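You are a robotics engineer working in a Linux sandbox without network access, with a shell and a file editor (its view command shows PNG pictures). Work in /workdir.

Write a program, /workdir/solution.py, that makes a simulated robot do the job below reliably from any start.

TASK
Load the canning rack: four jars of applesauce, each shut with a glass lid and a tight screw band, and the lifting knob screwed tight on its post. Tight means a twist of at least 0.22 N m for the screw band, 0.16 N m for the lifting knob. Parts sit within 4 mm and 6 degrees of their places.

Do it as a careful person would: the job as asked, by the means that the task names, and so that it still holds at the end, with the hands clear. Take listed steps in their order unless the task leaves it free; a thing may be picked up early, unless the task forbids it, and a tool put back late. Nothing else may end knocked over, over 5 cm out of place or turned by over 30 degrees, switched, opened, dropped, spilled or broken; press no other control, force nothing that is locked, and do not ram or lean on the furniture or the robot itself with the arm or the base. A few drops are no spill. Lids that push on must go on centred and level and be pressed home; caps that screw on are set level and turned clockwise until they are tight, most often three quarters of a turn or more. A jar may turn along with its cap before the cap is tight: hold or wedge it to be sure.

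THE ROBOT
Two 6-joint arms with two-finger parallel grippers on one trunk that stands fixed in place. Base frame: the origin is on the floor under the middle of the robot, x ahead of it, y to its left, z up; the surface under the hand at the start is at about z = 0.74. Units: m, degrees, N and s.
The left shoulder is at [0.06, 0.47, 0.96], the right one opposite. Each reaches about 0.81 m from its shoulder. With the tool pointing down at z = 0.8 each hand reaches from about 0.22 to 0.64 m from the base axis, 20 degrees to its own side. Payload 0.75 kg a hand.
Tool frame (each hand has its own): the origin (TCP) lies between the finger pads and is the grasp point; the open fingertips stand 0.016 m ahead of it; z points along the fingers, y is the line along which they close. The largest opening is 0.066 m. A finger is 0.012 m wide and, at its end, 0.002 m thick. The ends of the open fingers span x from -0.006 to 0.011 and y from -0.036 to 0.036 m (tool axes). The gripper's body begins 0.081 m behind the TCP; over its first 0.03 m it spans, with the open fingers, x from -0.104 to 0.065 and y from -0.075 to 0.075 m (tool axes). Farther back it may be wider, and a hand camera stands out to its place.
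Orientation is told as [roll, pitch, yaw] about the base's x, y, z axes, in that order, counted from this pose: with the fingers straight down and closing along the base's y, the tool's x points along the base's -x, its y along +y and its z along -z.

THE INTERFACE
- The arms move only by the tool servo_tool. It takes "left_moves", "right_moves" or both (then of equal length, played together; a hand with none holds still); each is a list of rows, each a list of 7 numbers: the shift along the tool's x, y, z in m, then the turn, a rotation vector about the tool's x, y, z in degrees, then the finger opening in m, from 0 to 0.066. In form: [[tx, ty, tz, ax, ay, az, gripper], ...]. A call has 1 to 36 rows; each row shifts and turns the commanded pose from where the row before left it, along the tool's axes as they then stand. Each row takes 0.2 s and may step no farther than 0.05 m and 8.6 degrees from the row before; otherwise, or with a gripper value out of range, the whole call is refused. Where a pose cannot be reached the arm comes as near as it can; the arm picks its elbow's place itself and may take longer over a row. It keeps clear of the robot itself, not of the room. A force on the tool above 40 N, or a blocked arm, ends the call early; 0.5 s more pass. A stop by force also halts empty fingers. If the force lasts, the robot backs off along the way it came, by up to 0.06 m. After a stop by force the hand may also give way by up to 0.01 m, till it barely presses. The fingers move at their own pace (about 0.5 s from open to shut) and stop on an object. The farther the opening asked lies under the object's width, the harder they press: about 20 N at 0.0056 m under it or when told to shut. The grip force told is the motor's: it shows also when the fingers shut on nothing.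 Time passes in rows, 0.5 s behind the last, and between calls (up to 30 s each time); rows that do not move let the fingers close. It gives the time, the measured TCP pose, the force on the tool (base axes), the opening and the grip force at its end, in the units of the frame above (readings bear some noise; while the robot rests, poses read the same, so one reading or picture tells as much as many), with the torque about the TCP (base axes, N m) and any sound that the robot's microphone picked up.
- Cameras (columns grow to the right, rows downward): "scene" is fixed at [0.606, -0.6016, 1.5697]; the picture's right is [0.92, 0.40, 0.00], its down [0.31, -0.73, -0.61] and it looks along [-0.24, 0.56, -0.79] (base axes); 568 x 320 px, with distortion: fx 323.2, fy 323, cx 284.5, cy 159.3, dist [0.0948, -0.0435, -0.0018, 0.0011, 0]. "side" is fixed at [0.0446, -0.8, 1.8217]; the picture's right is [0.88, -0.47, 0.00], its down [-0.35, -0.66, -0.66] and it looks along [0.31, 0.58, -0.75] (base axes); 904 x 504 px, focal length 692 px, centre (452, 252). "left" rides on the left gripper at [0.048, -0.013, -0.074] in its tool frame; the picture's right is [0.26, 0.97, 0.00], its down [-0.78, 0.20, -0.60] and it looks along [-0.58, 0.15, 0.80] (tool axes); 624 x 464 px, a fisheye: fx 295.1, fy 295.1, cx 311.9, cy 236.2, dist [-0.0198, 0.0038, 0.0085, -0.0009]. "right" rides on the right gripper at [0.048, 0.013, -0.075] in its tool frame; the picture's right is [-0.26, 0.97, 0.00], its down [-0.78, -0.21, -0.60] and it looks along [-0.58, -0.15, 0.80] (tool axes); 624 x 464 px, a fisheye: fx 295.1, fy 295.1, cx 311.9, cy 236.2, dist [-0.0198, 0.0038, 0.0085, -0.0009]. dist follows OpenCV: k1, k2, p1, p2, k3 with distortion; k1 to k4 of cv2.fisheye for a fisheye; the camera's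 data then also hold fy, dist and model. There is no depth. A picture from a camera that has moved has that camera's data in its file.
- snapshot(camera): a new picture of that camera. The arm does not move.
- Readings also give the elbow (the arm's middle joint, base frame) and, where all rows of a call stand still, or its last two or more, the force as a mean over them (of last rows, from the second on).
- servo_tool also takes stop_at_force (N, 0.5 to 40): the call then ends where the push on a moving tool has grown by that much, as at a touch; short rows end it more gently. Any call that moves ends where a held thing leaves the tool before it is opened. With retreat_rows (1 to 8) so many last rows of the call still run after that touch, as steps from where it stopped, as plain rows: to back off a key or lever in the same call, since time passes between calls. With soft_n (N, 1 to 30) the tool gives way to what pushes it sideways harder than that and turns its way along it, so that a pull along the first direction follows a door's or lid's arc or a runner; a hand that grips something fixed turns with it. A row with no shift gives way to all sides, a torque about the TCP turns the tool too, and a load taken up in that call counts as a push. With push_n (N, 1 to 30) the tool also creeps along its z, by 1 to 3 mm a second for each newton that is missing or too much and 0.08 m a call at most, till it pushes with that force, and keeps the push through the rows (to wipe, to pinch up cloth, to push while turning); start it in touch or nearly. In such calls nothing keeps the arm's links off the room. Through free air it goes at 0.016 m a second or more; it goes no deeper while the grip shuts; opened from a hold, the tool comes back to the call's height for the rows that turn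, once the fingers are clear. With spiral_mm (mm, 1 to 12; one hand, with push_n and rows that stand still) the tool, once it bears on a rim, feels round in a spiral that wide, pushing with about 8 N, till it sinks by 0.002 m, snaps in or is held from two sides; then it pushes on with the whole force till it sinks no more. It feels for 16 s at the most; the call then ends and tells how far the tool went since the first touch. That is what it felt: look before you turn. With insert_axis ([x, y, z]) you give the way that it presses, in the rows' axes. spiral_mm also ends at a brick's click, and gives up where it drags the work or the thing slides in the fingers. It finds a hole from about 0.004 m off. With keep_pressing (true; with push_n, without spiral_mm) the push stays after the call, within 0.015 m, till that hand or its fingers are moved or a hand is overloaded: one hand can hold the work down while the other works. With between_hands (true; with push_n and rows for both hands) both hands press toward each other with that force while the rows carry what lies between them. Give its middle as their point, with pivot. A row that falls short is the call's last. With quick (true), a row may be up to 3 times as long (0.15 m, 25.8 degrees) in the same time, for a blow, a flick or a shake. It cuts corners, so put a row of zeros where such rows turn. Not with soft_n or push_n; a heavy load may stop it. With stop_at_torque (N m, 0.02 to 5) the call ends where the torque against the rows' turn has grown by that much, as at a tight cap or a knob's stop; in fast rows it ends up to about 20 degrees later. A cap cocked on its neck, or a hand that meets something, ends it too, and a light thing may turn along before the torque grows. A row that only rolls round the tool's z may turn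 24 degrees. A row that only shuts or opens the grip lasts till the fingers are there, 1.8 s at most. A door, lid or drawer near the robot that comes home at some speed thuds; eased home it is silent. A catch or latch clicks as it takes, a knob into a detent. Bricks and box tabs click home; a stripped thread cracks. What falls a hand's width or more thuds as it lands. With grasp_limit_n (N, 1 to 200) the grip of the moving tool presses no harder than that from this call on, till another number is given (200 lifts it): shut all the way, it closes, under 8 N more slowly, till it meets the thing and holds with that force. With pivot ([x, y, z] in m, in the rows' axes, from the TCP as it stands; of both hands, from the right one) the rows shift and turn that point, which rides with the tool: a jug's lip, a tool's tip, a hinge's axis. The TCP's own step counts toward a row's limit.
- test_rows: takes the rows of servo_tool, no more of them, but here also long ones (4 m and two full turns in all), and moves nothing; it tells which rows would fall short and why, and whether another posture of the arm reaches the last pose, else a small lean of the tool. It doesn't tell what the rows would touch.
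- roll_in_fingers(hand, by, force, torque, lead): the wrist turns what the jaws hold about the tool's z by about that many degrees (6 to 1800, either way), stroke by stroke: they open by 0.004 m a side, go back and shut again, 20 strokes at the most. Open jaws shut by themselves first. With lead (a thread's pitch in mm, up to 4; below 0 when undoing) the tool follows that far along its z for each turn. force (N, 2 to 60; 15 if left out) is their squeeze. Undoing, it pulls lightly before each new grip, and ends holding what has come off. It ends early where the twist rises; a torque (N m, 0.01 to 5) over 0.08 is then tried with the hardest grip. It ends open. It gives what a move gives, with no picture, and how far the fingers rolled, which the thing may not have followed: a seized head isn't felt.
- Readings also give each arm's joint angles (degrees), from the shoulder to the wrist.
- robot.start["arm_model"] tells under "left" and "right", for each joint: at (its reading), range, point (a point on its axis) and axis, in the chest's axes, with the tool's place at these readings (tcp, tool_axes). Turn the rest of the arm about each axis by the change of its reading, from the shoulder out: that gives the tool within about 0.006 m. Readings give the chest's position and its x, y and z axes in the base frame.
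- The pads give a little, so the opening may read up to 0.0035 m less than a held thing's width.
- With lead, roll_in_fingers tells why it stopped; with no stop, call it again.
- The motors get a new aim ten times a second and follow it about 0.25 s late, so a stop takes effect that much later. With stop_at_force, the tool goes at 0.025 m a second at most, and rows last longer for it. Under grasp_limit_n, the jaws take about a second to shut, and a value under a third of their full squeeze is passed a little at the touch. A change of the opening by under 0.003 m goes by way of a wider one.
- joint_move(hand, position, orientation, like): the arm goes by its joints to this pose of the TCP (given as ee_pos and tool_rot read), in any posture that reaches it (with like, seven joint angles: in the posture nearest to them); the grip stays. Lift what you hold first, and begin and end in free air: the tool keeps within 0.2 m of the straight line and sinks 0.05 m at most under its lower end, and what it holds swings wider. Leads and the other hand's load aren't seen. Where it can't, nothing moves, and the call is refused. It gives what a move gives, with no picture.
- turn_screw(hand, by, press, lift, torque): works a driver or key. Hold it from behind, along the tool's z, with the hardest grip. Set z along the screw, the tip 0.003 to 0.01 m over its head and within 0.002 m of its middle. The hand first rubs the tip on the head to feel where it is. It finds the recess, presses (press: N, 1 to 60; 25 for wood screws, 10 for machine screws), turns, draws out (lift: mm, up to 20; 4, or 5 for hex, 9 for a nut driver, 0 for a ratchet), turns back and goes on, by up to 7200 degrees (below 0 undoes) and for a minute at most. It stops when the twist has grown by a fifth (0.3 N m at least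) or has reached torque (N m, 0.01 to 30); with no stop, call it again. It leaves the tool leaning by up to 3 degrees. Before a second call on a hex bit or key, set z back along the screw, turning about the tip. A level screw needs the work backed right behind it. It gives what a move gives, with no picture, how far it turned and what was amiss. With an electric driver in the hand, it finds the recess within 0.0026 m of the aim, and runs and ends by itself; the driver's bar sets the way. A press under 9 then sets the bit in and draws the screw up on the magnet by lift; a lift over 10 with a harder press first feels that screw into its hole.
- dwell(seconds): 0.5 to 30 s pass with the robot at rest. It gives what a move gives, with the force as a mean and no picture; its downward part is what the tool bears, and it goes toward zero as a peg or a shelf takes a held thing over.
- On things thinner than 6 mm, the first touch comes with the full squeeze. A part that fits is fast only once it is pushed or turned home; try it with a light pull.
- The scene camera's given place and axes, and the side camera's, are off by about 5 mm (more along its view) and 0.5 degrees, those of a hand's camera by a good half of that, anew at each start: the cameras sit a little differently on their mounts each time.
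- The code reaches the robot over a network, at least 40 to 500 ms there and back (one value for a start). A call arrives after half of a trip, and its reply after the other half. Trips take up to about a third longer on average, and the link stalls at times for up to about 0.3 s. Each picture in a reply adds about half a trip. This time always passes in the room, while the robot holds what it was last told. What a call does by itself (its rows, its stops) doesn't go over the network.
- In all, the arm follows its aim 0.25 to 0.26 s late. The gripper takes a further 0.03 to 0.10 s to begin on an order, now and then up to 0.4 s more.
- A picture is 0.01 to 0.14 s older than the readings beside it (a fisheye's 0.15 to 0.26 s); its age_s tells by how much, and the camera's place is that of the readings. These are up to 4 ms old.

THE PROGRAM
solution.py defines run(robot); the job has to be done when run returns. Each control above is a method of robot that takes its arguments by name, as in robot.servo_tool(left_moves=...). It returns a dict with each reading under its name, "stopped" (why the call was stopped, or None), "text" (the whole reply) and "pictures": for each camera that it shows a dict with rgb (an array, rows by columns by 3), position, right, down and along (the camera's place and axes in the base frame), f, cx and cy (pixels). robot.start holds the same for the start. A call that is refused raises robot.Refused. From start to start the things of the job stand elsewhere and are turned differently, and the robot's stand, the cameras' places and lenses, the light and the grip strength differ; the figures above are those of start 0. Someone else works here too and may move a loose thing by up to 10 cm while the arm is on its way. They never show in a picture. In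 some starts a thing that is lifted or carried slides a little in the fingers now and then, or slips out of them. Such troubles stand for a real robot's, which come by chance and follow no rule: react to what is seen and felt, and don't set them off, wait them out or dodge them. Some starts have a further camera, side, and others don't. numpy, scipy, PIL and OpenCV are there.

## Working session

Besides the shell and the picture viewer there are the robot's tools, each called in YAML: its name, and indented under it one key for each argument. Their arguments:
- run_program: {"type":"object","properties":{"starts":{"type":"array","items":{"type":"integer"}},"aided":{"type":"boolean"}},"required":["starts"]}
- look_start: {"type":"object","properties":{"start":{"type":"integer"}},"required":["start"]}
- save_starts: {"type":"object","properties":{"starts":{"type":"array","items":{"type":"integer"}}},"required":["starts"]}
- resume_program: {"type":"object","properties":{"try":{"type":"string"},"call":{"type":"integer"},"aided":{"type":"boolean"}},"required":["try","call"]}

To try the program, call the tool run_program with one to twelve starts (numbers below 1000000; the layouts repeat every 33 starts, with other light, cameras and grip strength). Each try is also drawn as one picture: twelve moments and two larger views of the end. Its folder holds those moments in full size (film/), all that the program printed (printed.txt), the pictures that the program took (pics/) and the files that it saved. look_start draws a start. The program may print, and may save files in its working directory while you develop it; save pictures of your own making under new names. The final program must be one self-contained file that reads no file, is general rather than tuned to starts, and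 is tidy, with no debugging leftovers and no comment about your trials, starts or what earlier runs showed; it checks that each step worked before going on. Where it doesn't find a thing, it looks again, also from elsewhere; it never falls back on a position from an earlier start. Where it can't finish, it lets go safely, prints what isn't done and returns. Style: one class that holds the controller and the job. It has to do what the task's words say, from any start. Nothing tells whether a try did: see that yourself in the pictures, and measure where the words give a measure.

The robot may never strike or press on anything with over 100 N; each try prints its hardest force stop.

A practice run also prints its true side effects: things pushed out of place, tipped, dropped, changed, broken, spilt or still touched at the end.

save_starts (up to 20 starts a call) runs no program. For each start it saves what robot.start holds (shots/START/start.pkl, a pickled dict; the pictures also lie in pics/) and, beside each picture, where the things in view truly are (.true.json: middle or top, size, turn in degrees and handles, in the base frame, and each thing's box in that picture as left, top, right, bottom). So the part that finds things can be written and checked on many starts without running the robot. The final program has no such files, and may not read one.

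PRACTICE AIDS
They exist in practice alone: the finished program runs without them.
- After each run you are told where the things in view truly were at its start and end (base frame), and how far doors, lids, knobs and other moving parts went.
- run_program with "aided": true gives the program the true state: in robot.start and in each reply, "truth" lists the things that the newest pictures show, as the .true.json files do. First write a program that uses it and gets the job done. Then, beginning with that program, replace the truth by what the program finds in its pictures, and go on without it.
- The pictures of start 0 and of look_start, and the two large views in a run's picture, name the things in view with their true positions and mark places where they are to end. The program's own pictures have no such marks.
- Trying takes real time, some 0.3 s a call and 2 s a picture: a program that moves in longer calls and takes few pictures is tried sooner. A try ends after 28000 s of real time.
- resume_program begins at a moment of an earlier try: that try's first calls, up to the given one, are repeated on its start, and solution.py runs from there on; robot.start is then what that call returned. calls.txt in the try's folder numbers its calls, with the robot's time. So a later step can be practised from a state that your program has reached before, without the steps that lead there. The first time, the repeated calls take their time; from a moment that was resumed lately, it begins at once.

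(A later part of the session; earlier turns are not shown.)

```bash
cd /workdir && cat src/b_vision.py
```

```text
def ring(radius, z, at=(0, 0), lobes=0.0, count=64):
    angle = np.arange(count) * 2 * np.pi / count
    radius = radius + lobes * np.cos(8 * angle)
    return np.stack([at[0] + radius * np.cos(angle), at[1] + radius * np.sin(angle), np.full(count, z)], -1)


def hull(shade, sign, *rings, rim=None):
    """The outline round some rings, inside which a shade of the picture is higher (1), lower (-1) or either (0).

    A ring at the bottom of a recess is bounded, on the camera's side, by the recess's rim.
    """
    return Record(points=np.vstack(rings), shade=shade, sign=sign, closed=True, rim=rim)


def lid_outlines(z):
    return [hull("red", -1, ring(GASKET_RADIUS, z + 0.0067)),
            hull("red", 0, ring(0.0241, z + 0.0046), ring(0.0231, z + 0.0132))]


def finger_outlines(opening):
    corners = np.array([[13.86, 10.8, -10], [9.58, -1.01, 13.16], [0.18, -1.28, 12.57], [-12.8, 2.21, -25]]) / 1000
    return [Record(points=(corners + Y * opening / 2) * [1, side, 1], shade="dark", sign=-side, closed=False,
                   rim=None) for side in (1, -1)]


# How a round feature looks from above: rings (shade, from, to, weight) that find it in a picture, circles
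# (shade, radius, least, most) whose shades confirm it, and the share of its outline that has to fit.
SAUCE = Record(score=0.5,
               rings=[("orange", 0, 0.017, 0.5), ("sauce", 0, 0.017, 0.5), ("sauce", 0.022, 0.028, -0.7)],
               circles=[("orange", 0.005, 0.3, 1), ("orange", 0.013, 0.5, 1), ("sauce", 0.012, 0.2, 1)])
GASKET = Record(score=0.7,
                rings=[("red", 0.0195, 0.0235, 1.5), ("red", 0, 0.016, -1.5), ("orange", 0, 0.022, -1)],
                circles=[("red", 0.008, -0.7, 0.15), ("red", 0.0165, -0.7, 0.2), ("orange", 0.0212, 0, 0.3),
                         ("dark", 0.01, 0, 0.6)])
BRASS = Record(score=0.75,
               rings=[("orange", 0.021, 0.026, 1), ("orange", 0, 0.012, -0.6), ("orange", 0.032, 0.037, -0.4)],
               circles=[("orange", 0.0235, 0.7, 1)])
BLACK = Record(score=0.76,
               rings=[("dark", 0, 0.014, 1), ("dark", 0.022, 0.028, -1)],
               circles=[("dark", 0.005, 0.4, 1), ("dark", 0.012, 0.4, 1), ("orange", 0.019, 0, 0.3)])

# The thickness of the board on which lids lie, and how far it reaches from its middle.
BOARD, BOARD_REACH = 0.008, np.array([0.15, 0.035])
# The heights of a jar's rim and of its lid, and a gasket's inner radius.
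JAR_RIM, LID_SEAT, GASKET_RADIUS = 0.068, 0.0625, 0.01894
FILLING = ring(0.0236, 0.004), ring(0.025, 0.01), ring(0.025, 0.0496)
BAND = np.vstack([ring(0.02774, -0.0005), ring(0.02774, 0.0176), ring(0.0267, 0.021)])
BAND_HOLE = hull("orange", -1, ring(0.0198, 0.079))
SAUCE_HULL = hull("orange", 1, *FILLING, ring(0.0201, 0.058))
SHUT_JAR = hull("orange", 1, *FILLING, BAND + Z * 0.06)

# The parts, with heights counted from each one's foot. A jar is "lidded" once it bears a lid, "banded" once it
# bears a band too and "shut" once that is tight. mark: the height of its round feature; shape: its outlines;
# hold: where the pads take it; depth: how far below that the fingertips may go; width: what the grip then reads.
PARTS = {
    "jar": Record(radius=0.028, height=0.068, mark=0.058, hold=0.040, depth=0.012, width=0.055, look=SAUCE,
                  shape=[hull("orange", 1, ring(0.0223, 0.0533), rim=ring(0.0223, 0.0627)), SAUCE_HULL]),
    "lidded": Record(radius=0.028, height=0.0755, mark=0.0692, hold=0.040, depth=0.012, width=0.055, look=GASKET,
                     shape=lid_outlines(LID_SEAT)),
    "banded": Record(radius=0.0285, height=0.0795, mark=0.0795, hold=0.040, depth=0.012, width=0.055, look=BRASS,
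                     shape=[BAND_HOLE]),
    "shut": Record(radius=0.0285, height=0.0795, mark=0.0795, hold=0.070, depth=0.011, width=0.055, look=BRASS,
                   shape=[BAND_HOLE, SHUT_JAR]),
    "lid": Record(radius=0.024, height=0.013, mark=0.0067, hold=0.010, depth=0.007, width=0.047, look=GASKET,
                  shape=lid_outlines(0)),
    "band": Record(radius=0.0285, height=0.021, mark=0.021, hold=0.012, depth=0.009, width=0.055, look=BRASS,
                   shape=[hull("orange", 1, BAND)]),
    "knob": Record(radius=0.018, height=0.034, mark=0.03, hold=0.028, depth=0.012, width=0.034, look=BLACK,
                   shape=[hull("dark", 1, ring(0.0114, 0.0023), *(ring(0.0169, z, lobes=0.0014) for z in (0.021, 0.0337)))]),
}
JARS = ("jar", "lidded", "banded", "shut")
LOOSE = ("jar", "lid", "band", "knob")
# The share of its outline that fits when a part is found where it truly sits in the fingers.
HELD_SCORES = {"jar": 0.55, "lidded": 0.55, "banded": 0.68, "shut": 0.68, "lid": 0.72, "band": 0.8, "knob": 0.68}
# Held by its body, a jar with a loose cap shows its pose by other outlines than it does on the table.
HELD_SHAPES = {"lidded": [*lid_outlines(LID_SEAT), SAUCE_HULL], "banded": [hull("orange", 1, *FILLING, BAND + Z * 0.0645)]}

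RACK_RADIUS, PLATE, WELL_RIM, POST_TOP = 0.104, 0.005, 0.023, 0.117
WELLS = about(Z, np.arange(4) * 90) @ [0.0467, 0.0467, 0]
HOLES = np.vstack([WELLS, *(about(Z, np.arange(4) * 90) @ [r, 0, 0] for r in (0.040, 0.075))])
RACK_SHAPE = [hull("grey", 1, ring(0.1035, 0, count=128), ring(0.1035, PLATE, count=128)),
              *(hull("grey", -1, ring(0.005, PLATE / 2, at, count=16)) for at in HOLES)]

# The map of the table top.
CELL = 0.0025
CELLS = np.stack(np.meshgrid(np.arange(0.15, 0.9, CELL), np.arange(-0.6, 0.6, CELL), [TABLE], indexing="ij"), -1)[:, :, 0]


def colours(rgb):
    """Red and blue against green, and green itself, all as logarithms."""
    log = np.log(cv2.GaussianBlur(np.asarray(rgb, np.float32), (0, 0), 0.8) + 6)
    return log[..., 0] - log[..., 1], log[..., 2] - log[..., 1], log[..., 1]


def table_colour(rgbs):
    """The commonest greenish colour in these pictures."""
    red, blue, light = (np.ravel(layer) for layer in zip(*map(colours, rgbs)))
    green = (light > np.log(55)) & (light < np.log(245)) & (red + blue < -0.1) & (red < 0.15)
    counts, reds, blues = np.histogram2d(red[green], blue[green], bins=80, range=((-0.55, 0.25), (-0.55, 0.25)))
    i, j = np.unravel_index(cv2.GaussianBlur(counts, (0, 0), 2).argmax(), counts.shape)
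    green &= np.hypot(red - reds[i] - 0.005, blue - blues[j] - 0.005) < 0.05
    return [np.median(layer[green]) for layer in (red, blue, light)]


def shades(rgb, table):
    """Maps of how each pixel differs from the table top, kept in hundredths to save memory."""
    red, blue, light = (layer - level for layer, level in zip(colours(rgb), table))
    for _ in range(2):
        bare = (np.hypot(red + blue, 0.5 * (red - blue)) < 0.1) & (light > -1.0)
        if bare.sum() > 5000:
            red, blue, light = (layer - np.median(layer[bare]) for layer in (red, blue, light))
    maps = dict(orange=np.clip((red - blue - 0.15) / 0.55, 0, 1), red=np.clip(red / 0.25, -1, 1),
                sauce=np.clip(0.25 - (red + blue) / 0.35, 0, 1), grey=np.clip((red + blue) / 0.25, 0, 1),
                dark=np.clip((-light - 0.35) / 0.75, 0, 1), bare=bare,
                pale=bare | ((light > -0.15) & (red + blue > 0) & (abs(red - blue) < 0.3)))
    return {name: np.int8(np.round(100 * layer)) for name, layer in maps.items()}


def shade_map(view, shade):
    return np.float32(view.shades[shade]) / 100


def project(view, points):
    """Pixels of points in a fisheye picture."""
    ray = (points - view.eye) @ view.axes
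    aside = length(ray[..., :2]) + 1e-12
    angle = np.arctan2(aside, ray[..., 2])
    scale = angle * np.polyval([*view.dist[::-1], 1], angle**2) / aside
    return ray[..., :2] * scale[..., None] * view.focal + view.centre


def sample(image, pixels):
    return map_coordinates(image, [pixels[..., 1], pixels[..., 0]], float, order=1)


def hide(view, points):
    """Mark what lies inside the outline round these points as hidden."""
    outline = cv2.convexHull(project(view, points).round().astype(np.int32))
    cv2.fillPoly(view.clear, [outline], 0)


def hide_fingers(view, opening):
    """Mark the fingers as hidden in a view that is given in the tool frame."""
    for finger in finger_outlines(opening):
        corners = project(view, finger.points)
        outer, inner = 9 * corners[0] - 8 * corners[1], 9 * corners[3] - 8 * corners[2]
        outline = [np.vstack([outer, corners, inner, [outer[0], inner[1]]]).round().astype(np.int32)]
        cv2.fillPoly(view.clear, outline, 0)
        cv2.polylines(view.clear, outline, True, 0, 9)


def envelope(thing, margin=0.0):
    part = PARTS[thing.kind]
    rings = [ring(part.radius + margin, z, count=16) for z in (0, part.height)]
    return placed(np.vstack(rings), thing.at, thing.axes)


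def from_above(view, height, *images):
    """Images of a view, redrawn on the table's map as if all they show lay at this height."""
    coarse = project(view, CELLS[1::3, 1::3] + Z * height).astype(np.float32)
    pixels = cv2.resize(coarse, (0, 0), fx=3, fy=3)
    return [cv2.remap(np.float32(image), pixels, None, cv2.INTER_LINEAR) for image in images]


def ring_mean(image, inner, outer):
    size = int(outer / CELL)
    radius = np.hypot(*np.mgrid[-size:size + 1, -size:size + 1]) * CELL
    kernel = ((radius >= inner) & (radius <= outer)).astype(np.float32)
    return cv2.filter2D(image, -1, kernel / kernel.sum(), borderType=cv2.BORDER_CONSTANT)


def on_map(image, points):
    return sample(image, (points - CELLS[0, 0])[..., 1::-1] / CELL)


def find_edges(view, outline, at, axes, reach):
    """Points along an outline, with the normal, the offset and the strength of the nearest edge."""
    points = outline.points @ axes.T + at
    if outline.rim is not None:
        near = (outline.points * [1, 1, 0]) @ axes.T @ (view.eye - at) > 0
        points[near] = outline.rim[near] @ axes.T + at
    pixels = project(view, points)
    if outline.closed:
        order = cv2.convexHull(pixels.astype(np.float32), returnPoints=False)[:, 0]
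        order = np.append(order, order[0])
        points, pixels = points[order], pixels[order]
    run = np.append(0, np.cumsum(length(np.diff(pixels, axis=0))))
    count = int(np.clip(run[-1] / 4, 10, 90))
    where = np.interp((np.arange(count) + 0.5) / count * run[-1], run, np.arange(len(run)))
    chord = np.diff(points, axis=0)[where.astype(int)]
    points = points[where.astype(int)] + chord * (where % 1)[:, None]
    pixels = project(view, points)
    normal = unit(project(view, points + 1e-4 * unit(chord)) - pixels)[:, ::-1] * [1, -1]

    steps = np.arange(-reach - 1, reach + 1.1, 0.5)
    lines = pixels[:, None] + steps[:, None] * normal[:, None]
    profile = sample(view.shades[outline.shade], lines) / 100
    drop = (profile[:, :-4] - profile[:, 4:]) * (sample(view.clear, lines[:, 2:-2]) > 0.99)
    drop = outline.sign * drop if outline.sign else abs(drop)
    steps = steps[2:-2]
    best = np.argmax(drop * np.exp(-0.5 * (steps / reach) ** 2), 1)
    top = drop[np.arange(count), best]
    peak = np.clip(drop - top[:, None] / 2, 0, None) * (abs(steps - steps[best, None]) <= 2.5) + 1e-9
    seen = sample(view.clear, pixels) > 0.99
    slope = np.stack([((project(view, points + 1e-5 * axis) - pixels) * normal).sum(1) for axis in (X, Y, Z)], 1)
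    return points, slope * 1e5, peak @ steps / peak.sum(1), np.clip((top - 0.06) / 0.14, 0, 1) * seen, seen


def trace(views, shape, at, axes, shift, tilt, spin=1e-3, pivot=0.0, reaches=(6, 4, 3, 3)):
    """Fit a shape's pose to the edges in some views, from a guess that is off by about so much (m, degrees).

    It turns about the point at the height pivot. The score is the share of the outline in view that fits.
    """
    spread = np.append(np.broadcast_to(shift, 3), np.radians([tilt, tilt, spin]))
    change, middle, posed, foot = np.zeros(6), at + pivot * axes[:, 2], axes, at
    for reach in reaches:
        edges = [find_edges(view, outline, foot, posed, reach) for view in views for outline in shape]
        points, slope, offset, strength, seen = map(np.concatenate, zip(*edges))
        slope = np.hstack([slope, np.cross(points - middle - change[:3], slope)])
        step = np.zeros(6)
        for tolerance in (1, 0.5, 0.3, 0.25):
            weight = strength / (1 + ((offset - slope @ step) / (tolerance * reach)) ** 2) ** 2 * 4 / reach**2
            step = np.linalg.solve(slope.T @ (slope * weight[:, None]) + np.diag(spread**-2),
                                   slope.T @ (weight * offset) - change / spread**2)
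        change = change + step
        posed = turn(np.degrees(change[3:])) @ axes
        foot = middle + change[:3] - pivot * posed[:, 2]
    fitting = strength * (abs(offset - slope @ step) < 1 + 0.0005 * length(slope[:, :3]))
    return Record(at=foot, axes=posed, score=fitting.sum() / max(seen.sum(), 1), seen=seen.mean())


def trace_part(view, kind, at, axes, shift, tilt, wide=(), shape=None):
    part = PARTS[kind]
    spins, spin = ((0, 15, 30), 12) if kind == "knob" else ((0,), 1e-3)
    # A lid's outer outline is lost from afar, and a jar's from straight above.
    lost = part.look is GASKET and length(view.eye - at) > 0.25 or kind == "jar" and lean_of(view.eye - at) < 12
    shape = shape or (part.shape[:1] if lost else part.shape)
    fits = [trace([view], shape, at, axes @ about(Z, angle), shift, tilt, spin, part.mark, (*wide, 8, 5, 3, 3))
            for angle in spins]
    return max(fits, key=lambda fit: fit.score)


def trace_held(view, held):
    """The pose of a part in the fingers, where it may have slid or swung since it was last seen."""
    def fitted(slide, swing):
        at, axes = about(Y, swing) @ (held.at - slide * held.axes[:, 2]), about(Y, swing) @ held.axes
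        return trace_part(view, held.kind, at, axes, (0.003, 0.0007, 0.003), 4, (16, 10), HELD_SHAPES.get(held.kind))

    fit = fitted(0, 0)
    if fit.score > HELD_SCORES[held.kind]:
        return fit
    slides = np.array([-0.15, 0, 0.18, 0.35]) * max(PARTS[held.kind].height, 0.03)
    other = max((fitted(*change) for change in product(slides, (0, 15, -15, 30, -30))), key=lambda fit: fit.score)
    return other if other.score > fit.score + 0.08 else fit


def trace_lid(views, lid):
    """The pose of a lid, which may lie aslant on the edge of its board: that in which all views show a round gasket."""
    part = PARTS["lid"]
    gasket, mark = part.shape[0], lid.at + part.mark * lid.axes[:, 2]
    frames = turn([(x, y, 0) for x, y in product(range(-36, 37, 2), repeat=2)])
    guesses = [(mark - part.mark * axes[:, 2], axes) for axes in (np.eye(3), *turn(ring(25, 0, count=4)))]
    fits = [max((trace([view], [gasket], *guess, 0.01, 20, pivot=part.mark, reaches=(16, 10, 6, 4, 3, 3))
                 for guess in guesses), key=lambda fit: fit.score) for view in views]
    least = max(0.6, max(fit.score for fit in fits) - 0.2)
    ovality, marks = 0, []
    for view, fit in zip(views, fits):
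        if fit.score > least and unit(view.eye - fit.at) @ fit.axes[:, 2] > 0.45:
            rays = (placed(gasket.points[::4], fit.at, fit.axes) - view.eye) @ frames
            cut = rays / -rays[..., 2:]
            middle = (np.linalg.pinv(cut) @ length(cut[..., :2])[..., None] ** 2)[..., 0] * [0.5, 0.5, 0] - Z
            radii = length(cut - middle[:, None])
            ovality = ovality + radii.var(1) / radii.mean(1) ** 2
            marks.append(view.eye + (frames @ middle[..., None])[..., 0] * GASKET_RADIUS / radii.mean(1)[:, None])
    if len(marks) < 2:
        return None
    best = np.argmin(ovality + 0.04 * (length(np.array(marks) - mark) ** 2).sum(0))
    axes = frames[best] if lean_of(frames[best, :, 2]) > 5 else np.eye(3)
    at = np.mean(marks, 0)[best] - part.mark * axes[:, 2]
    # It rests either on the table or on the board.
    resting = TABLE + GASKET_RADIUS * length(axes[:2, 2])
    bare = np.concatenate([shade_round(view, "bare", ring(0.03, TABLE, at)) for view in views]).mean()
    at[2] = resting + BOARD * (at[2] - resting + BOARD * (0.5 - bare) > BOARD / 2)
    return Record(at=at, axes=axes)


def shade_round(view, shade, points):
    """The shade at those of these points that nothing in the hand hides."""
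    pixels = project(view, points)
    return sample(view.shades[shade], pixels[sample(view.clear, pixels) > 0.99]) / 100


def looks_like(view, kind, fit):
    """Whether a fit is good and shows the part's own shades, and for a jar the sauce behind its near wall."""
    part = PARTS[kind]
    checks = [(shade, ring(radius, part.mark) @ fit.axes.T, *limits) for shade, radius, *limits in part.look.circles]
    if kind in JARS and lean_of(view.eye - fit.at - Z * part.mark) > 25:
        wall = 0.025 * unit((view.eye - fit.at) * [1, 1, 0])
        checks.append(("orange", wall + np.outer(np.linspace(0.025, 0.04, 6), Z), 0.15, 1))
    for shade, points, least, most in checks:
        values = shade_round(view, shade, fit.at + points)
        if ((values >= least) & (values <= most)).sum() < 0.75 * len(values):
            return False
    return fit.score > part.look.score and fit.seen > 0.7


def detect(view, slack=0.0, kinds=("jar", "lidded", "banded", "lid", "band", "knob")):
    """The parts that stand on the table, on the lid board or in the rack; slack allows for a poor calibration."""
    found = []
    for kind in kinds:
        part = PARTS[kind]
        names = {name for name, *_ in part.look.rings}
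        clear, *layers = from_above(view, part.mark + 0.003, view.clear, *(shade_map(view, name) for name in names))
        layers = dict(zip(names, layers))
        match = sum(weight * ring_mean(layers[name], inner, outer) for name, inner, outer, weight in part.look.rings)
        match *= (unit(view.eye - CELLS - Z * part.mark)[..., 2] > 0.5) & (ring_mean(clear, 0, 0.022) > 0.7)
        raised = 0.009 if kind in ("lid", "banded") else 0.0
        tilt = 15 if part.look is GASKET else 1 + 100 * slack
        for cell in CELLS[(match == cv2.dilate(match, np.ones((15, 15)))) & (match > 0.4)]:
            fit = trace_part(view, kind, cell + Z * raised / 2, np.eye(3), (0.01, 0.01, 0.001 + slack + raised / 3), tilt / 3)
            mark = fit.at + fit.axes[:, 2] * part.mark
            ray, height = mark - view.eye, mark[2] - part.mark - TABLE
            excess = height - np.clip(height, 0, raised)
            if fit.score < 0.2 or abs(excess) > 0.004 + 0.03 * length(ray) + slack:
                continue
            shift = 0.005, 0.005, 0.0005 + slack + raised / 9
            fit = trace_part(view, kind, fit.at - ray * excess / ray[2], fit.axes, shift, tilt)
            around = shade_round(view, "bare", ring(0.052, TABLE, fit.at))
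            if looks_like(view, kind, fit) and (kind == "banded" or around.sum() > 0.2 * len(around)):
                mark = fit.at + fit.axes[:, 2] * part.mark
                axes = leaning(fit.axes[:, 2]) if kind == "lid" else np.eye(3)
                found.append(Record(kind=kind, at=mark - axes[:, 2] * part.mark, axes=axes, range=length(ray),
                                    view=view, sightings=1, gauged=False))
    return found


def discs(circles):
    """A map of the cells within any of these circles (x, y, radius)."""
    inside = np.zeros(CELLS.shape[:2], np.uint8)
    for x, y, radius, *_ in circles:
        row, column, size = np.round(16 * np.append((x, y) - CELLS[0, 0, :2], radius) / CELL).astype(int).tolist()
        cv2.circle(inside, (column, row), size, 1, -1, shift=4)
    return inside > 0


def table_outline(ground):
    """A map of the cells within the outline of the largest patch of bare table."""
    _, labels, sizes, _ = cv2.connectedComponentsWithStats(cv2.morphologyEx(np.uint8(ground), cv2.MORPH_OPEN, np.ones((5, 5))))
    corners = cv2.convexHull(cv2.findNonZero(np.uint8(labels == 1 + sizes[1:, cv2.CC_STAT_AREA].argmax())))
    return cv2.fillConvexPoly(np.zeros(ground.shape, np.uint8), corners, 1) > 0


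def find_obstacles(views, ground, explained):
    """Upright cylinders (x, y, radius, top) that hold the things on the table which are no part of the job."""
    wide = ring_mean(np.float32(ground), 0, 0.012) > 0.9
    unexplained = np.maximum.accumulate(wide) & ~explained
    table = cv2.morphologyEx(np.uint8(wide), cv2.MORPH_CLOSE, np.ones((35, 35)))
    tops = np.zeros(ground.shape, np.float32)
    floors = [cv2.erode(np.uint8(shade_map(view, "pale")), np.ones((4, 4))) * view.clear for view in views]
    # A place is solid if no picture shows the table through it, though several ought to.
    for height in np.arange(0.025, 0.15, 0.015):
        looks = through = 0
        for view, floor in zip(views, floors):
            clear, pale = from_above(view, height, view.clear, floor)
            behind = view.eye + (CELLS - view.eye) / (1 - height / (view.eye[2] - TABLE))
            looks, through = looks + clear * on_map(table, behind), through + pale
        solid = ring_mean(np.float32((looks > 1.5) & (through < 0.5)), 0, 0.006) > 0.95
        tops[solid & unexplained] = height + 0.01
    # A broad patch is taken for a sheet that leans back from its front edge.
    covered = np.uint8(unexplained & (ring_mean(np.float32(ground), 0, 0.012) < 0.6))
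    sheets = cv2.morphologyEx(covered, cv2.MORPH_OPEN, np.ones((37, 37)))
    slopes = np.minimum(sheets * np.cumsum(sheets, 0) * 1.5 * CELL + sheets * 0.015, 0.22)
    solids = []
    for heights, step, radius in ((tops * (sheets == 0), 3, 0.012), (slopes, 8, 0.018)):
        cells, heights = CELLS[::step, ::step], heights[::step, ::step]
        solids += [(x, y, radius, z + top) for (x, y, z), top in zip(cells[heights > 0], heights[heights > 0])]
    return solids


def bare_share(views, height):
    """A map of the share of these views that show the table's colour at this height."""
    looks, bare = sum(np.array(from_above(view, height, view.clear, shade_map(view, "bare") * view.clear))
                      for view in views)
    return (bare + 0.0005) / (looks + 0.001)


def find_board(views):
    """A map of the cells under the lid board: a long patch with bare table all round it."""
    bare, best = bare_share(views, BOARD), -np.inf
    offsets = np.moveaxis(np.mgrid[-70:71, -70:71, :1], 0, -1)[:, :, 0] * CELL
    for axes in about(Z, np.arange(0, 180, 1.5)):
        outside = (abs(offsets @ axes)[..., :2] - BOARD_REACH).max(-1)
        inner, outer = outside < 0, (outside > 0.002) & (outside < 0.015)
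        match = cv2.filter2D(bare, -1, outer / outer.sum() - inner / inner.sum(), borderType=cv2.BORDER_CONSTANT)
        if match.max() > best:
            best, pose = match.max(), (CELLS.reshape(-1, 3)[match.argmax()], axes)
    return (abs((CELLS - pose[0]) @ pose[1])[..., :2] < BOARD_REACH + 0.002).all(-1) & (best > 0.35)


def find_rack(views):
    """The rack's pose: the round patch that hides the table, turned so that its holes fit."""
    bare = bare_share(views, PLATE / 2)
    match = ring_mean(bare, 0.108, 0.122) - 1.5 * ring_mean(bare, 0.05, 0.1)
    middle = CELLS.reshape(-1, 3)[match.argmax()]
    shifts = np.stack(np.meshgrid(*[np.arange(-4, 5) * CELL] * 2, [0]), -1).reshape(-1, 3)
    yaws = np.arange(-45, 45, 2)
    holes = HOLES @ about(Z, yaws).swapaxes(1, 2) + middle + shifts[:, None, None]
    match = on_map(ring_mean(bare, 0, 0.004) - ring_mean(bare, 0.007, 0.011), holes).sum(2)
    shift, yaw = np.unravel_index(match.argmax(), match.shape)
    return trace(views, RACK_SHAPE, middle + shifts[shift], about(Z, yaws[yaw]), (0.005, 0.005, 0.001), 0.1, 4)


def calibrate(sightings):
    """Both arms' errors: those with which the sightings of each part agree best."""
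    places, records = [], []
    for found in sorted(sightings, key=lambda found: found.range):
        view, mark = found.view, found.at + found.axes[:, 2] * PARTS[found.kind].mark
        same = [i for i, (kind, at) in enumerate(places) if kind == found.kind and length((at - mark)[:2]) < 0.04]
        if not same:
            places.append((found.kind, np.append(mark[:2], TABLE + PARTS[found.kind].mark)))
        position, axes = view.tool
        records.append((view.hand, view.q, (view.eye - position) @ axes, (mark - position) @ axes,
                        same[0] if same else len(places) - 1))
    hands, qs, eyes, features, numbers = map(np.array, zip(*records))
    kinds, places = map(np.array, zip(*places))
    size = len(ERROR_MEAN)

    def split(values):
        errors = {hand: ERROR_MEAN + ERROR_MODES @ values[i * size:(i + 1) * size] for i, hand in enumerate(SIDE)}
        return errors, values[2 * size:].reshape(-1, 3)

    def residuals(values):
        errors, shifts = split(values)
        result = [values[:2 * size], shifts[:, 2] / np.where(kinds == "lid", 5, 0.4)]
        for hand, error in errors.items():
            own = hands == hand
            position, axes = true_pose(hand, qs[own], error)
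            expected = (places + shifts / 1000)[numbers[own]] - position
            miss = np.einsum("ni,nij->nj", expected, axes @ turn([*error[9:], 0])) - features[own]
            ray = features[own] - eyes[own]
            along = unit(ray) * (miss * unit(ray)).sum(1)[:, None]
            miss = (miss - 0.85 * along) / (0.0002 + 0.002 * length(ray))[:, None]
            result.append(miss / (1 + (length(miss)[:, None] / outlier) ** 2) ** 0.35)
        return np.concatenate([np.ravel(part) for part in result])

    values = np.zeros(2 * size + places.size)
    for outlier in (20, 2):
        values = least_squares(residuals, values, max_nfev=15).x
    return split(values)[0]
```

```bash
cd /workdir && sed -n 1,560p src/c_job.py
```

```text
# Poses are given for the left hand and mirrored for the right one. A viewpoint is x, y, z, tilt and turn outward.
PARK, FLIP = np.array([0.27, 0.42, 1.0]), np.array([0.594, 0.337, 1.0])
VIEWPOINTS = [(0.46, 0.30, 1.0, -25, -75), (0.54, 0.26, 0.94, -25, -75), (0.54, 0.30, 1.0, 20, -25),
              (0.58, 0.26, 1.0, 20, 25), (0.50, 0.26, 1.0, -25, 75), (0.46, 0.26, 0.94, -25, 0),
              (0.30, 0.18, 1.0, -25, -25), (0.34, 0.06, 1.0, 0, 25)]
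# Where a thing lies in the tool frame when the camera looks at it: ahead of the fingers, or beside what they hold.
AHEAD, BESIDE = np.array([0.022, 0, 0.07]), np.array([0.041, 0, 0.082])
# Leans of the hand with which it looks again where glare hides a thing.
GLANCES = np.array([(0, 0, 0), (0, 18, 0), (20, 0, 0), (-20, 0, 0)])
# Leans of the hand from which it measures a lid's slant.
GAUGE_LEANS = np.array([(25, 0, 0), (-25, 0, 0), (0, 0, 0)])
# The stances in which a hand may hold a thing: turns from the arm's bearing, and tilts.
YAWS, TILTS = np.meshgrid(np.arange(-120, 121, 10), np.arange(0, 61, 5))
UPRIGHT_REACH = 0.56
# How far the hand's outline has to stay from other things in an ordinary stance, and in a bold one.
LEAST_GAP = {False: 0.001, True: -0.008}
WRIST_RANGE = 160
# The left hand holds a hanging jar this far above its foot, and waits for it this far back.
SIDE_HOLD, STANDOFF = 0.028, 0.09
# The right hand turns a band with its grasp point this far above the jar's foot, clear of the glass.
BAND_HOLD = 0.079
MAX_FAILURES = 20
# Twists (N m) read at the wrist, friction included: enough where the fingers can give no more, and plenty.
TWISTS = {"shut": (0.28, 0.38), "knob": (0.22, 0.30)}
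# Where a part is tried in turn when it does not sink into its place.
SEARCH = np.array([(0, 0, 0), (0, 0, 0), (-2, 0, 0), (0, -2, 0), (2, 0, 0), (0, 2, 0)]) / 1000


def grip_pose(kind, at, axes, yaw, tilt):
    """The tool pose that holds a part in this stance."""
    part = PARTS[kind]
    tool = axes @ pointing(yaw, tilt)
    sin, cos = np.sin(np.radians(tilt)), np.cos(np.radians(tilt))
    lead = 0.007 * sin if kind in ("shut", "knob") else 0.004 + 0.003 * sin
    point = np.stack([lead, 0 * lead, 0.016 - (part.depth - (0.011 - lead) * sin) / cos], -1)
    return at + part.hold * axes[:, 2] - (tool @ point[..., None])[..., 0], tool


def level_pose(hand):
    """The pose in which a hand, pointing level, lets its wrist bend the other way."""
    position = FLIP * [1, SIDE[hand], 1]
    return position, pointing(bearing(hand, position), 90)


def aloft(position, axes):
    """The pose high above a level hand, and a little behind it."""
    return np.append(position[:2], FLIP[2]) - 0.03 * axes[:, 2], axes


def jaws_for(kind):
    return min(OPEN, PARTS[kind].width + 0.018)


def top_of(thing):
    return thing.at + Z * PARTS[thing.kind].height


def is_sure(thing):
    """Whether a thing has been seen more than once, or from close by."""
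    return thing.sightings > 1 or thing.range < 0.22


def is_same(thing, found):
    alike = thing.kind == found.kind or {thing.kind, found.kind} <= set(JARS)
    return alike and length((thing.at - found.at)[:2]) < 0.025


def solid_of(thing):
    """The upright cylinder (x, y, radius, top) that holds a thing."""
    return *thing.at[:2], PARTS[thing.kind].radius, envelope(thing)[:, 2].max()


def seat(base, offset, sink, slack, cost=0.0):
    """A place for a part's foot, which goes with its base. The part sinks into it, but for some slack."""
    return Record(base=base, offset=offset, sink=sink, slack=slack, cost=cost)


def on_table(at, cost=0.0):
    return seat(Record(kind="table", at=at, axes=np.eye(3)), np.zeros(3), 0.005, 0.007, cost)


def place_of(goal):
    return goal.base.at + goal.base.axes @ goal.offset


def distance_to_line(points, start, end):
    share = np.clip((points - start) @ (end - start) / ((end - start) @ (end - start) + 1e-12), 0, 1)
    return length((points - start - share[..., None] * (end - start))[..., :2])


class CanningJob:
    """The controller and the job. A step that cannot go on raises RuntimeError."""

    def __init__(self, robot):
        self.robot, self.reading = robot, robot.start
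        self.arms = {hand: Record(error=ERROR_MEAN, opening=OPEN, held=None, parked=False) for hand in SIDE}
        for hand, arm in self.arms.items():
            picture = robot.start["pictures"][hand]
            position, axes = forward(hand, self.joints(hand))
            arm.camera = Record(eye=(picture["position"] - position) @ axes, dist=np.array(picture["dist"]),
                                axes=axes.T @ np.transpose([picture[name] for name in ("right", "down", "along")]),
                                focal=np.array([picture["f"], picture["fy"]]),
                                centre=np.array([picture["cx"], picture["cy"]]))
            self.resync(hand)
        self.things, self.obstacles = [], []
        self.rack = self.hoist = self.squared = None
        self.clear_maps()
        self.calibrated = self.mapped = self.knob_on = self.knob_tight = False
        # Plans are varied by chance, the more the more steps have lately failed.
        self.chance, self.unease = np.random.default_rng(0), 0.0

    # Moving an arm

    def joints(self, hand):
        axes = Rotation.from_euler("xyz", self.reading[hand + "_tool_rot"], degrees=True).as_matrix() @ DOWN
        bend = 1 if self.reading[hand + "_joint angles"][5] > 0 else -1
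        return inverse(hand, np.array(self.reading[hand + "_ee_pos"]), axes, bend)

    def pose(self, hand):
        return true_pose(hand, self.joints(hand), self.arms[hand].error)

    def upright(self, hand):
        """The tool's axes, set to point straight down."""
        axes = self.pose(hand)[1]
        return leaning(-axes[:, 2]).T @ axes

    def posture(self, hand, position, axes, bend=None):
        """The joint readings at which the tool truly has this pose."""
        error = self.arms[hand].error
        q = inverse(hand, position - error[6:9] / 1000, axes, bend or np.sign(self.joints(hand)[4]))
        return q - joint_error(q, error)

    def resync(self, hand, q=None):
        """Take the command to lie in the middle of the friction band round a posture."""
        arm = self.arms[hand]
        arm.bias, arm.play = np.zeros(6), np.zeros(6)
        arm.command = self.command_for(hand, self.joints(hand) if q is None else q, 0)

    def command_for(self, hand, q, play):
        middle, half = friction_band(q)
        position, axes = forward(hand, q - middle + play * half)
        bias = self.arms[hand].bias
        return position - bias[:3], turn(-bias[3:]) @ axes

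    def rows_to(self, hand, position, axes):
        arm = self.arms[hand]
        (start, posed), arm.command = arm.command, (position, axes)
        twist = turn_of(posed.T @ axes)
        count = int(max(length(position - start) / 0.049, length(twist) / 8.5)) + 1
        return [[*(position - start) / count @ posed @ turn(twist * i / count), *twist / count, arm.opening]
                for i in range(count)]

    def send(self, hand, rows, **limits):
        """Play rows; tells whether a rising twist has ended them."""
        for first in range(0, len(rows), 36):
            moves = {hand + "_moves": np.array(rows[first:first + 36], float).tolist()}
            self.reading = self.robot.servo_tool(**moves, **limits)
            stopped = self.reading["stopped"] or "out of reach" in self.reading["text"] and "a pose is out of reach"
            if stopped:
                self.resync(hand)
                if "torque" in stopped and "stop_at_torque" in limits:
                    return True
                raise RuntimeError(stopped)
        return False

    def follow(self, hand, postures, learn=0.0):
        """Lead the joints through their friction along some postures, and learn a share of the final miss."""
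        arm, last, rows = self.arms[hand], self.joints(hand), []
        arm.parked = False
        for q in paced([last, *postures]):
            arm.play = np.clip(arm.play + (q - last) / 0.06, -1, 1)
            if not rows:
                rows += self.rows_to(hand, *self.command_for(hand, last, arm.play))
            rows, last = rows + self.rows_to(hand, *self.command_for(hand, q, arm.play)), q
        rows += [[0] * 6 + [arm.opening]] * 2 + self.rows_to(hand, *self.command_for(hand, last, 0))
        self.send(hand, rows)
        (position, axes), (goal, posed) = forward(hand, self.joints(hand)), forward(hand, last)
        limit = np.repeat([0.02, 3.5], 3)
        arm.bias = np.clip(arm.bias + learn * np.append(position - goal, turn_of(axes @ posed.T)), -limit, limit)

    def move(self, hand, position, axes, step=0.02):
        """Go in a straight line, and ease into its end."""
        start, posed = self.pose(hand)
        twist = turn_of(posed.T @ axes)
        count = int(max(length(position - start) / step, length(twist) / 6)) + 1
        shares = np.append(np.arange(1, count), [count - 0.4, count - 0.12, count])[:, None] / count
        self.follow(hand, self.posture(hand, start + shares * (position - start), posed @ turn(shares * twist)))

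    def settle(self, hand, position, axes, tolerance, back=0.012 * Z):
        """Come to a pose from the same side, again and again, until the hand rests close enough to it."""
        q = self.posture(hand, position, axes)
        away = self.posture(hand, position + back, axes) - q
        away = np.where(away < -0.05, -1, 1) * np.maximum(abs(away), [0.5, 0.8, 0.8, 1, 1, 1])
        for learn in (0.9, 0.7, 0.6, 0.5, 0.5, 0.5):
            self.follow(hand, q + np.outer([1, 1, 0.7, 0.4, 0.15, 0], away), learn)
            miss = self.pose(hand)[0] - position
            if length(np.cross(miss, unit(back))) < tolerance and length(miss) < 0.003:
                return

    def push(self, hand):
        """The force with which a hand bears down."""
        return self.reading[hand + "_contact_force"][2]

    def lower(self, hand, position, axes):
        """Go down to a pose, with a light push if the hand sticks; tells how far above it the hand rests."""
        self.move(hand, position, axes, 0.003)
        short = self.pose(hand)[0][2] - position[2]
        if short > 0.0015 and self.push(hand) < 8:
            self.move(hand, position - Z * min(short, 0.004), axes, 0.003)
        return self.pose(hand)[0][2] - position[2]

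    def reach_down(self, hand, position, axes):
        """Go down to a pose in free air, anew if the hand rests too high or too low; tells how far above it is."""
        aim = position
        for tries in range(4):
            if tries:
                self.move(hand, position + Z * 0.01, axes)
            self.move(hand, aim, axes, 0.003)
            miss = self.pose(hand)[0][2] - position[2]
            if abs(miss) < 0.0025 or miss > 0 and self.push(hand) > 10:
                break
            aim = aim - Z * np.clip(0.6 * miss, -0.003, 0.003)
        return miss

    def roll(self, hand, angle, step=24, **limits):
        """Turn the wrist, clockwise from above; tells whether a rising twist has stopped it."""
        arm, count = self.arms[hand], int(abs(angle) / step) + 1
        arm.command = arm.command[0], arm.command[1] @ about(Z, angle)
        return self.send(hand, [[0, 0, 0, 0, 0, angle / count, arm.opening]] * count, **limits)

    def set_jaws(self, hand, opening, force=200):
        self.arms[hand].opening = opening
        self.send(hand, [[0] * 6 + [opening]] * 2, grasp_limit_n=force)

    def width(self, hand):
        return self.reading[hand + "_grip_width"]

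    def holds(self, hand, kind, slack=0.003):
        return self.arms[hand].opening == 0 and abs(self.width(hand) - PARTS[kind].width) < slack

    def grip(self, hand, kind, slack=0.003):
        self.set_jaws(hand, 0, 20 if kind == "lid" else 200)
        if not self.holds(hand, kind, slack):
            raise RuntimeError(f"the {hand} hand has missed the {kind}")

    def swing(self, hand, position, axes, bend):
        """Go by the joints, in free air; only so can the wrist bend the other way."""
        q = self.posture(hand, position, axes, bend)
        position, axes = forward(hand, q - friction_band(q)[0])
        self.reading = self.robot.joint_move(
            hand=hand, position=position.tolist(), like=[-SIDE[hand] * q[0], q[1], 0, q[2], 0, q[4], 0],
            orientation=Rotation.from_matrix(axes @ DOWN).as_euler("xyz", degrees=True).tolist())
        self.arms[hand].parked = False
        self.resync(hand, None if self.reading["stopped"] else q)
        if self.reading["stopped"]:
            raise RuntimeError(self.reading["stopped"])

    # Keeping clear

    def gap(self, points, without=()):
        """How far each set of points stays from the platform and from the things on the table."""
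        solids = [solid_of(thing) for thing in self.things if not any(thing is other for other in without)]
        if self.rack and not any(self.rack is other for other in without):
            solids += [(*self.rack.at[:2], RACK_RADIUS, TABLE + WELL_RIM), (*self.rack.at[:2], 0.012, TABLE + POST_TOP)]
        solids = np.reshape(solids + self.obstacles, (-1, 4))
        low, high = points.reshape(-1, 3).min(0), points.reshape(-1, 3).max(0)
        away = length(np.clip(solids[:, :2], low[:2], high[:2]) - solids[:, :2]) - solids[:, 2]
        gaps = np.minimum(np.maximum(points[..., 0] - PLATFORM[0], points[..., 2] - PLATFORM[1]).min(-1), 0.05)
        for x, y, radius, top in solids[np.maximum(away, low[2] - solids[:, 3]) < 0.05]:
            beside = np.sqrt((points[..., 0] - x) ** 2 + (points[..., 1] - y) ** 2) - radius
            gaps = np.minimum(gaps, np.maximum(beside, points[..., 2] - top).min(-1))
        return gaps

    def is_clear(self, hand, position, axes):
        """Whether the hand and its load are well clear of everything in all these poses."""
        arm = self.arms[hand]
        points = hand_points(arm.opening or self.width(hand))
        points = placed(np.vstack([points, envelope(arm.held)]) if arm.held else points, position, axes)
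        return points[..., 2].min() > TABLE + 0.022 and self.gap(points).min() > (0.013 if arm.held else 0.018)

    def route(self, hand, position, axes):
        """Postures that go up, across and down, as low as is clear; a jar rather goes round things than over."""
        arm, ends = self.arms[hand], (self.pose(hand), (position, axes))

        def raised(end, height):
            point = np.append(end[0][:2], max(height, end[0][2]))
            return self.posture(hand, point, within_reach(hand, point, end[1]))

        low = min(end[0][2] for end in ends)
        if not arm.held and length((position - ends[0][0])[:2]) > 0.1:
            low = max(low, TABLE + POST_TOP + 0.035)
        aside = unit(np.cross(Z, position - ends[0][0]))
        bulges = (0, 0.04, -0.04, 0.08, -0.08) if arm.held and arm.held.kind in JARS else (0,)
        for level, bulge in product(np.arange(low, max(low + 0.01, 1.05), 0.012), bulges):
            first, last = (raised(end, level) for end in ends)
            middle, posed = true_pose(hand, (first + last) / 2, arm.error)
            via = middle + bulge * aside
            bent = self.posture(hand, via, posed)
            if bulge and (bent[2] < 35 or on_map(ring_mean(np.float32(self.ground), 0, 0.05), via[None]) < 0.6):
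                continue
            sweep = length(position - ends[0][0]) / (0.028 if arm.held else 0.04), abs(last - first).max() / 7
            share = np.linspace(0, 1, int(max(sweep) + 30 * abs(bulge)) + 3)[:, None]
            across = first + share * (last - first) + 4 * share * (1 - share) * (bent - (first + last) / 2)
            if self.is_clear(hand, *true_pose(hand, across, arm.error)):
                break
        up, down = ([raised(end, height) for height in np.arange(end[0][2], level, 0.02)] for end in ends)
        return [*up[1:], *across, *down[::-1]]

    def travel(self, hand, position, axes):
        self.follow(hand, self.route(hand, position, axes))

    def park(self, hand):
        if not self.arms[hand].parked:
            position = PARK * [1, SIDE[hand], 1]
            axes = pointing(bearing(hand, position))
            if self.joints(hand)[4] > 0:
                self.travel(hand, position, axes)
            else:
                self.travel(hand, *aloft(*self.pose(hand)))
                self.travel(hand, *level_pose(hand))
            self.swing(hand, position, axes, 1)
            self.arms[hand].parked = True

    def use(self, hand):
        """Make room for one hand by parking the other."""
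        self.park("left" if hand == "right" else "right")

    # Seeing

    def snapshot(self, hand):
        rgb = self.robot.snapshot(camera=hand)["pictures"][hand]["rgb"]
        return Record(hand=hand, rgb=rgb, q=self.joints(hand), opening=self.width(hand))

    def close_view(self, shot):
        """A picture as a view in the tool frame."""
        arm = self.arms[shot.hand]
        view = Record(**vars(shot), **vars(arm.camera), shades=shades(shot.rgb, arm.table))
        rows, columns = np.indices(shot.rgb.shape[:2])
        view.clear = np.uint8(np.hypot(columns - view.centre[0], rows - view.centre[1]) < 1.03 * view.focal[0])
        view.clear[:3] = view.clear[-3:] = view.clear[:, :3] = view.clear[:, -3:] = 0
        return view

    def view_of(self, shot):
        """A picture as a view in the base frame, less the fingers and what they hold, which is measured anew."""
        arm, view = self.arms[shot.hand], self.close_view(shot)
        hide_fingers(view, shot.opening)
        if arm.held:
            fit = trace_held(view, arm.held)
            arm.held.score = fit.score
            if fit.score > 0.5:
                arm.held.at, arm.held.axes = fit.at, fit.axes
            hide(view, envelope(arm.held, 0.002))
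        position, axes = true_pose(shot.hand, shot.q, arm.error)
        axes = axes @ turn([*arm.error[9:], 0])
        view.tool, view.eye, view.axes = (position, axes), position + axes @ view.eye, axes @ view.axes
        return view

    def less_jars(self, view, but=None):
        """A view in which the jars and the knob count as hidden too."""
        view = Record(**{**vars(view), "clear": view.clear.copy()})
        for thing in self.known(*JARS, "knob"):
            if thing is not but and (envelope(thing) - view.eye).dot(view.axes[:, 2]).min() > 0:
                hide(view, envelope(thing, 0.002))
        return view

    def clear_maps(self):
        """The cells that have been seen bare, those where nothing can stand, and those of the table as a whole."""
        self.ground, self.blocked, self.extent = (np.full(CELLS.shape[:2], value) for value in (False, False, True))

    def note(self, view):
        """Bring the list of things and the table's map up to date."""
        sightings = detect(view)
        for thing in self.things:
            if not any(is_same(thing, found) for found in sightings) and self.misses(view, thing):
                self.lose(thing)
        for found in sightings:
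            same = [thing for thing in self.things if is_same(thing, found)]
            if same:
                self.update(same[0], found, view)
            elif self.is_new(found, view):
                self.things.append(found)
        if self.misses_rack(view):
            self.mapped = False
        bare = cv2.erode(shade_map(view, "bare"), np.ones((3, 3))) * self.less_jars(view).clear
        self.ground |= (from_above(view, 0, bare)[0] > 0.9) & self.extent & ~self.blocked

    def misses(self, view, thing):
        """Whether a close view shows the bare table where a thing's round feature should be."""
        part = PARTS[thing.kind]
        feature = placed(ring(np.mean(part.look.rings[0][1:3]), part.mark), thing.at, thing.axes)
        return length(thing.at - view.eye) < 0.4 and shade_round(self.less_jars(view, thing), "bare", feature).sum() > 60

    def misses_rack(self, view):
        """Whether a view shows the bare table where the rack should be."""
        bare = shade_round(self.less_jars(view), "bare", ring(0.092, PLATE) + self.rack.at)
        return length(self.rack.at - view.eye) < 0.5 and bare.sum() > 13

    def update(self, thing, found, view):
        """Take in another sighting of a thing. What a jar bears is only believed from close above."""
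        moved = length((thing.at - found.at)[:2]) > 0.01
        if (thing.kind, found.kind) == ("shut", "banded"):
            ray = top_of(found) - view.eye
            found.kind, found.at = "shut", found.at + ray * (TABLE + PLATE * self.in_rack(found) - found.at[2]) / ray[2]
        if found.kind != thing.kind and (found.range > 0.3 or lean_of(view.eye - top_of(found)) > 35):
            return
        if thing.gauged and not moved:
            found.at = trace_part(view, "lid", thing.at, thing.axes, (0.003, 0.003, 0.0002), 0.2).at
            found.axes, found.gauged = thing.axes, True
        found.sightings += thing.sightings
        if found.range < max(0.22, thing.range) or moved:
            vars(thing).update(vars(found))
        thing.sightings, thing.view = found.sightings, view

    def forget(self, thing):
        self.things = [other for other in self.things if other is not thing]

    def lose(self, thing):
        """Forget a thing that is not seen where it was. If it was sure, keep off its place till the next survey."""
        if is_sure(thing):
            self.obstacles.append(solid_of(thing))
            self.mapped = False
        self.forget(thing)

    def knows(self, thing):
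        return any(thing is other for other in self.things)

    def known(self, *kinds):
        return [thing for thing in self.things if thing.kind in kinds and is_sure(thing)]

    def is_new(self, found, view):
        """Whether a sighting that fits no known thing is believed.

        Nothing is seen through a jar, and only its sauce, seen from the side, tells a capped jar from a loose cap.
        """
        sight = top_of(found) - view.eye
        passes = [view.eye + sight * (TABLE + z - view.eye[2]) / sight[2] for z in (0.05, 0.075)]
        return (all(distance_to_line(jar.at, *passes) > 0.025 for jar in self.known(*JARS))
                and (found.kind in LOOSE or lean_of(-sight) > 28))

    def look(self, hand):
        view = self.view_of(self.snapshot(hand))
        self.note(view)
        return view

    def look_at(self, hand, point, axes, offset):
        """Look with the point at this place in the tool frame, or from as much higher as is clear."""
        for extra in range(0, 60, 3):
            posed = tipped(hand, point, axes, extra)
            position = point - posed @ offset
            while not self.is_clear(hand, position, posed):
                position = position + Z * 0.006
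            if inverse(hand, position, posed)[2] > 30:
                break
        self.travel(hand, position, posed)
        return self.look(hand)

    def inspect(self, hand, thing, axes, offset):
        """Measure a thing from close by. If it is not seen from other sides either, it is forgotten."""
        kind = thing.kind
        for lean in GLANCES:
            view = self.look_at(hand, top_of(thing), axes @ turn(lean), offset + Z * 0.0015 * length(lean))
            if not self.knows(thing):
                break
            if thing.view is view and thing.kind != kind:
                raise RuntimeError(f"the {kind} has turned out to be a {thing.kind} one")
            if thing.view is view:
                return
        self.lose(thing)
        raise RuntimeError(f"the {kind} is not where it was")

    def gauge(self, hand, lid):
        """Measure how high and how level a lid lies."""
        self.use(hand)
        self.set_jaws(hand, OPEN)
        axes = pointing(bearing(hand, lid.at))
        views = [self.look_at(hand, top_of(lid), axes @ turn(lean), AHEAD) for lean in GAUGE_LEANS]
        fit = trace_lid(views, lid)
        if not fit and self.knows(lid):
            views += [self.look_at(hand, top_of(lid), axes @ turn(lean), AHEAD) for lean in GLANCES[1:] * 0.7]
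            fit = trace_lid(views, lid)
        if not fit or not self.knows(lid):
            self.lose(lid)
            raise RuntimeError("the lid is not where it was")
        lid.at, lid.axes, lid.gauged = fit.at, fit.axes, True

    def check_rack(self, view):
        """See that the rack has stayed near its place, and measure it unless a held jar hides most of it."""
        held = self.arms[view.hand].held
        fit = trace([self.less_jars(view)], RACK_SHAPE, self.rack.at, self.rack.axes, (0.004, 0.004, 0.0007), 0.1, 4,
                    reaches=(14, 9, 5, 3, 3))
        if fit.score > 0.47 and fit.seen > 0.2 and not (held and held.kind in JARS):
            self.shift_rack(fit.at, fit.axes)
        if fit.score < 0.3 and fit.seen > 0.4 or self.misses_rack(view):
            self.mapped = False
            raise RuntimeError("the rack is not where it was")

    def shift_rack(self, at, axes):
        """Give the rack a new pose, and with it all that it bears."""
        at, axes = np.append(at[:2], TABLE), about(Z, np.degrees(np.arctan2(axes[1, 0], axes[0, 0])))
        for thing in filter(self.in_rack, self.things):
            thing.at = at + axes @ self.rack.axes.T @ (thing.at - self.rack.at)
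        self.rack.at, self.rack.axes = at, axes

    def inspect_rack(self, hand):
        self.use(hand)
        axes = pointing(bearing(hand, self.rack.at))
        self.check_rack(self.look_at(hand, self.rack.at, axes, np.array([0, 0, 0.16])))

    def survey(self):
        """Look over the whole table with both hands, each time from slightly different places."""
        shots = []
        for hand in sorted(SIDE, key=lambda hand: SIDE[hand] * self.pose(hand)[0][1]):
            self.use(hand)
            for *position, tilt, outward in VIEWPOINTS:
                position = np.multiply(position, [1, SIDE[hand], 1])
                position[:2] += self.calibrated * self.chance.uniform(-0.03, 0.03, 2)
                self.travel(hand, position, pointing(bearing(hand, position) + SIDE[hand] * outward, tilt))
                shots.append(self.snapshot(hand))
        if not self.calibrated:
            self.learn_arms(shots)
        views = [self.view_of(shot) for shot in shots]
        fit = find_rack([self.less_jars(view) for view in views])
        if fit.score < 0.3:
            raise RuntimeError("the rack is not found")
        self.rack = self.rack or Record(kind="rack", at=fit.at, axes=fit.axes)
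        quarters = round(turn_of(fit.axes.T @ self.rack.axes)[2] / 90)
        self.shift_rack(fit.at, fit.axes @ about(Z, 90 * quarters))
        self.clear_maps()
        for view in views:
            self.note(view)
        self.things = [thing for thing in self.things if self.in_rack(thing) or any(thing.view is view for view in views)]
        self.extent, self.blocked = table_outline(self.ground | self.footprints(0.005)), find_board(views)
        self.ground &= self.extent & ~self.blocked
        for view, thing in product(views, self.things):
            hide(view, envelope(thing, 0.004))
        self.obstacles, self.mapped = find_obstacles(views, self.ground, self.footprints(0.02) | self.blocked), True

    def search(self, kinds):
        """Look closely at the patches of the table that something unknown covers, till one of these kinds is seen."""
        unknown = self.extent & discs([(*shoulder(hand)[:2], 0.74) for hand in SIDE]) & (abs(CELLS[..., 1]) < 0.45)
        unknown &= ~(self.ground | self.footprints(0.015) | discs(self.obstacles))
        for _ in range(8):
            cover = ring_mean(np.float32(unknown), 0, 0.024) * self.chance.uniform(0.8, 1, unknown.shape)
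            if self.loose(kinds) or cover.max() < 0.3:
                return
            point = CELLS.reshape(-1, 3)[cover.argmax()]
            hand = nearer_hand(point)
            self.use(hand)
            self.look_at(hand, point, pointing(bearing(hand, point) + self.chance.uniform(-40, 40)), AHEAD + Z * 0.04)
            unknown &= ~discs([(*point[:2], 0.06)])

    def learn_arms(self, shots):
        """Learn from the first pictures how each camera sees the table, where it sits, and its arm's errors."""
        for hand, arm in self.arms.items():
            own = [shot for shot in shots if shot.hand == hand]
            arm.table = table_colour([shot.rgb for shot in own])
            fits = [trace([self.close_view(shot)], finger_outlines(shot.opening), np.zeros(3), np.eye(3),
                          (0.01, 0.01, 0.006), 0.005, reaches=(16, 10, 6, 4, 3, 3)) for shot in own]
```

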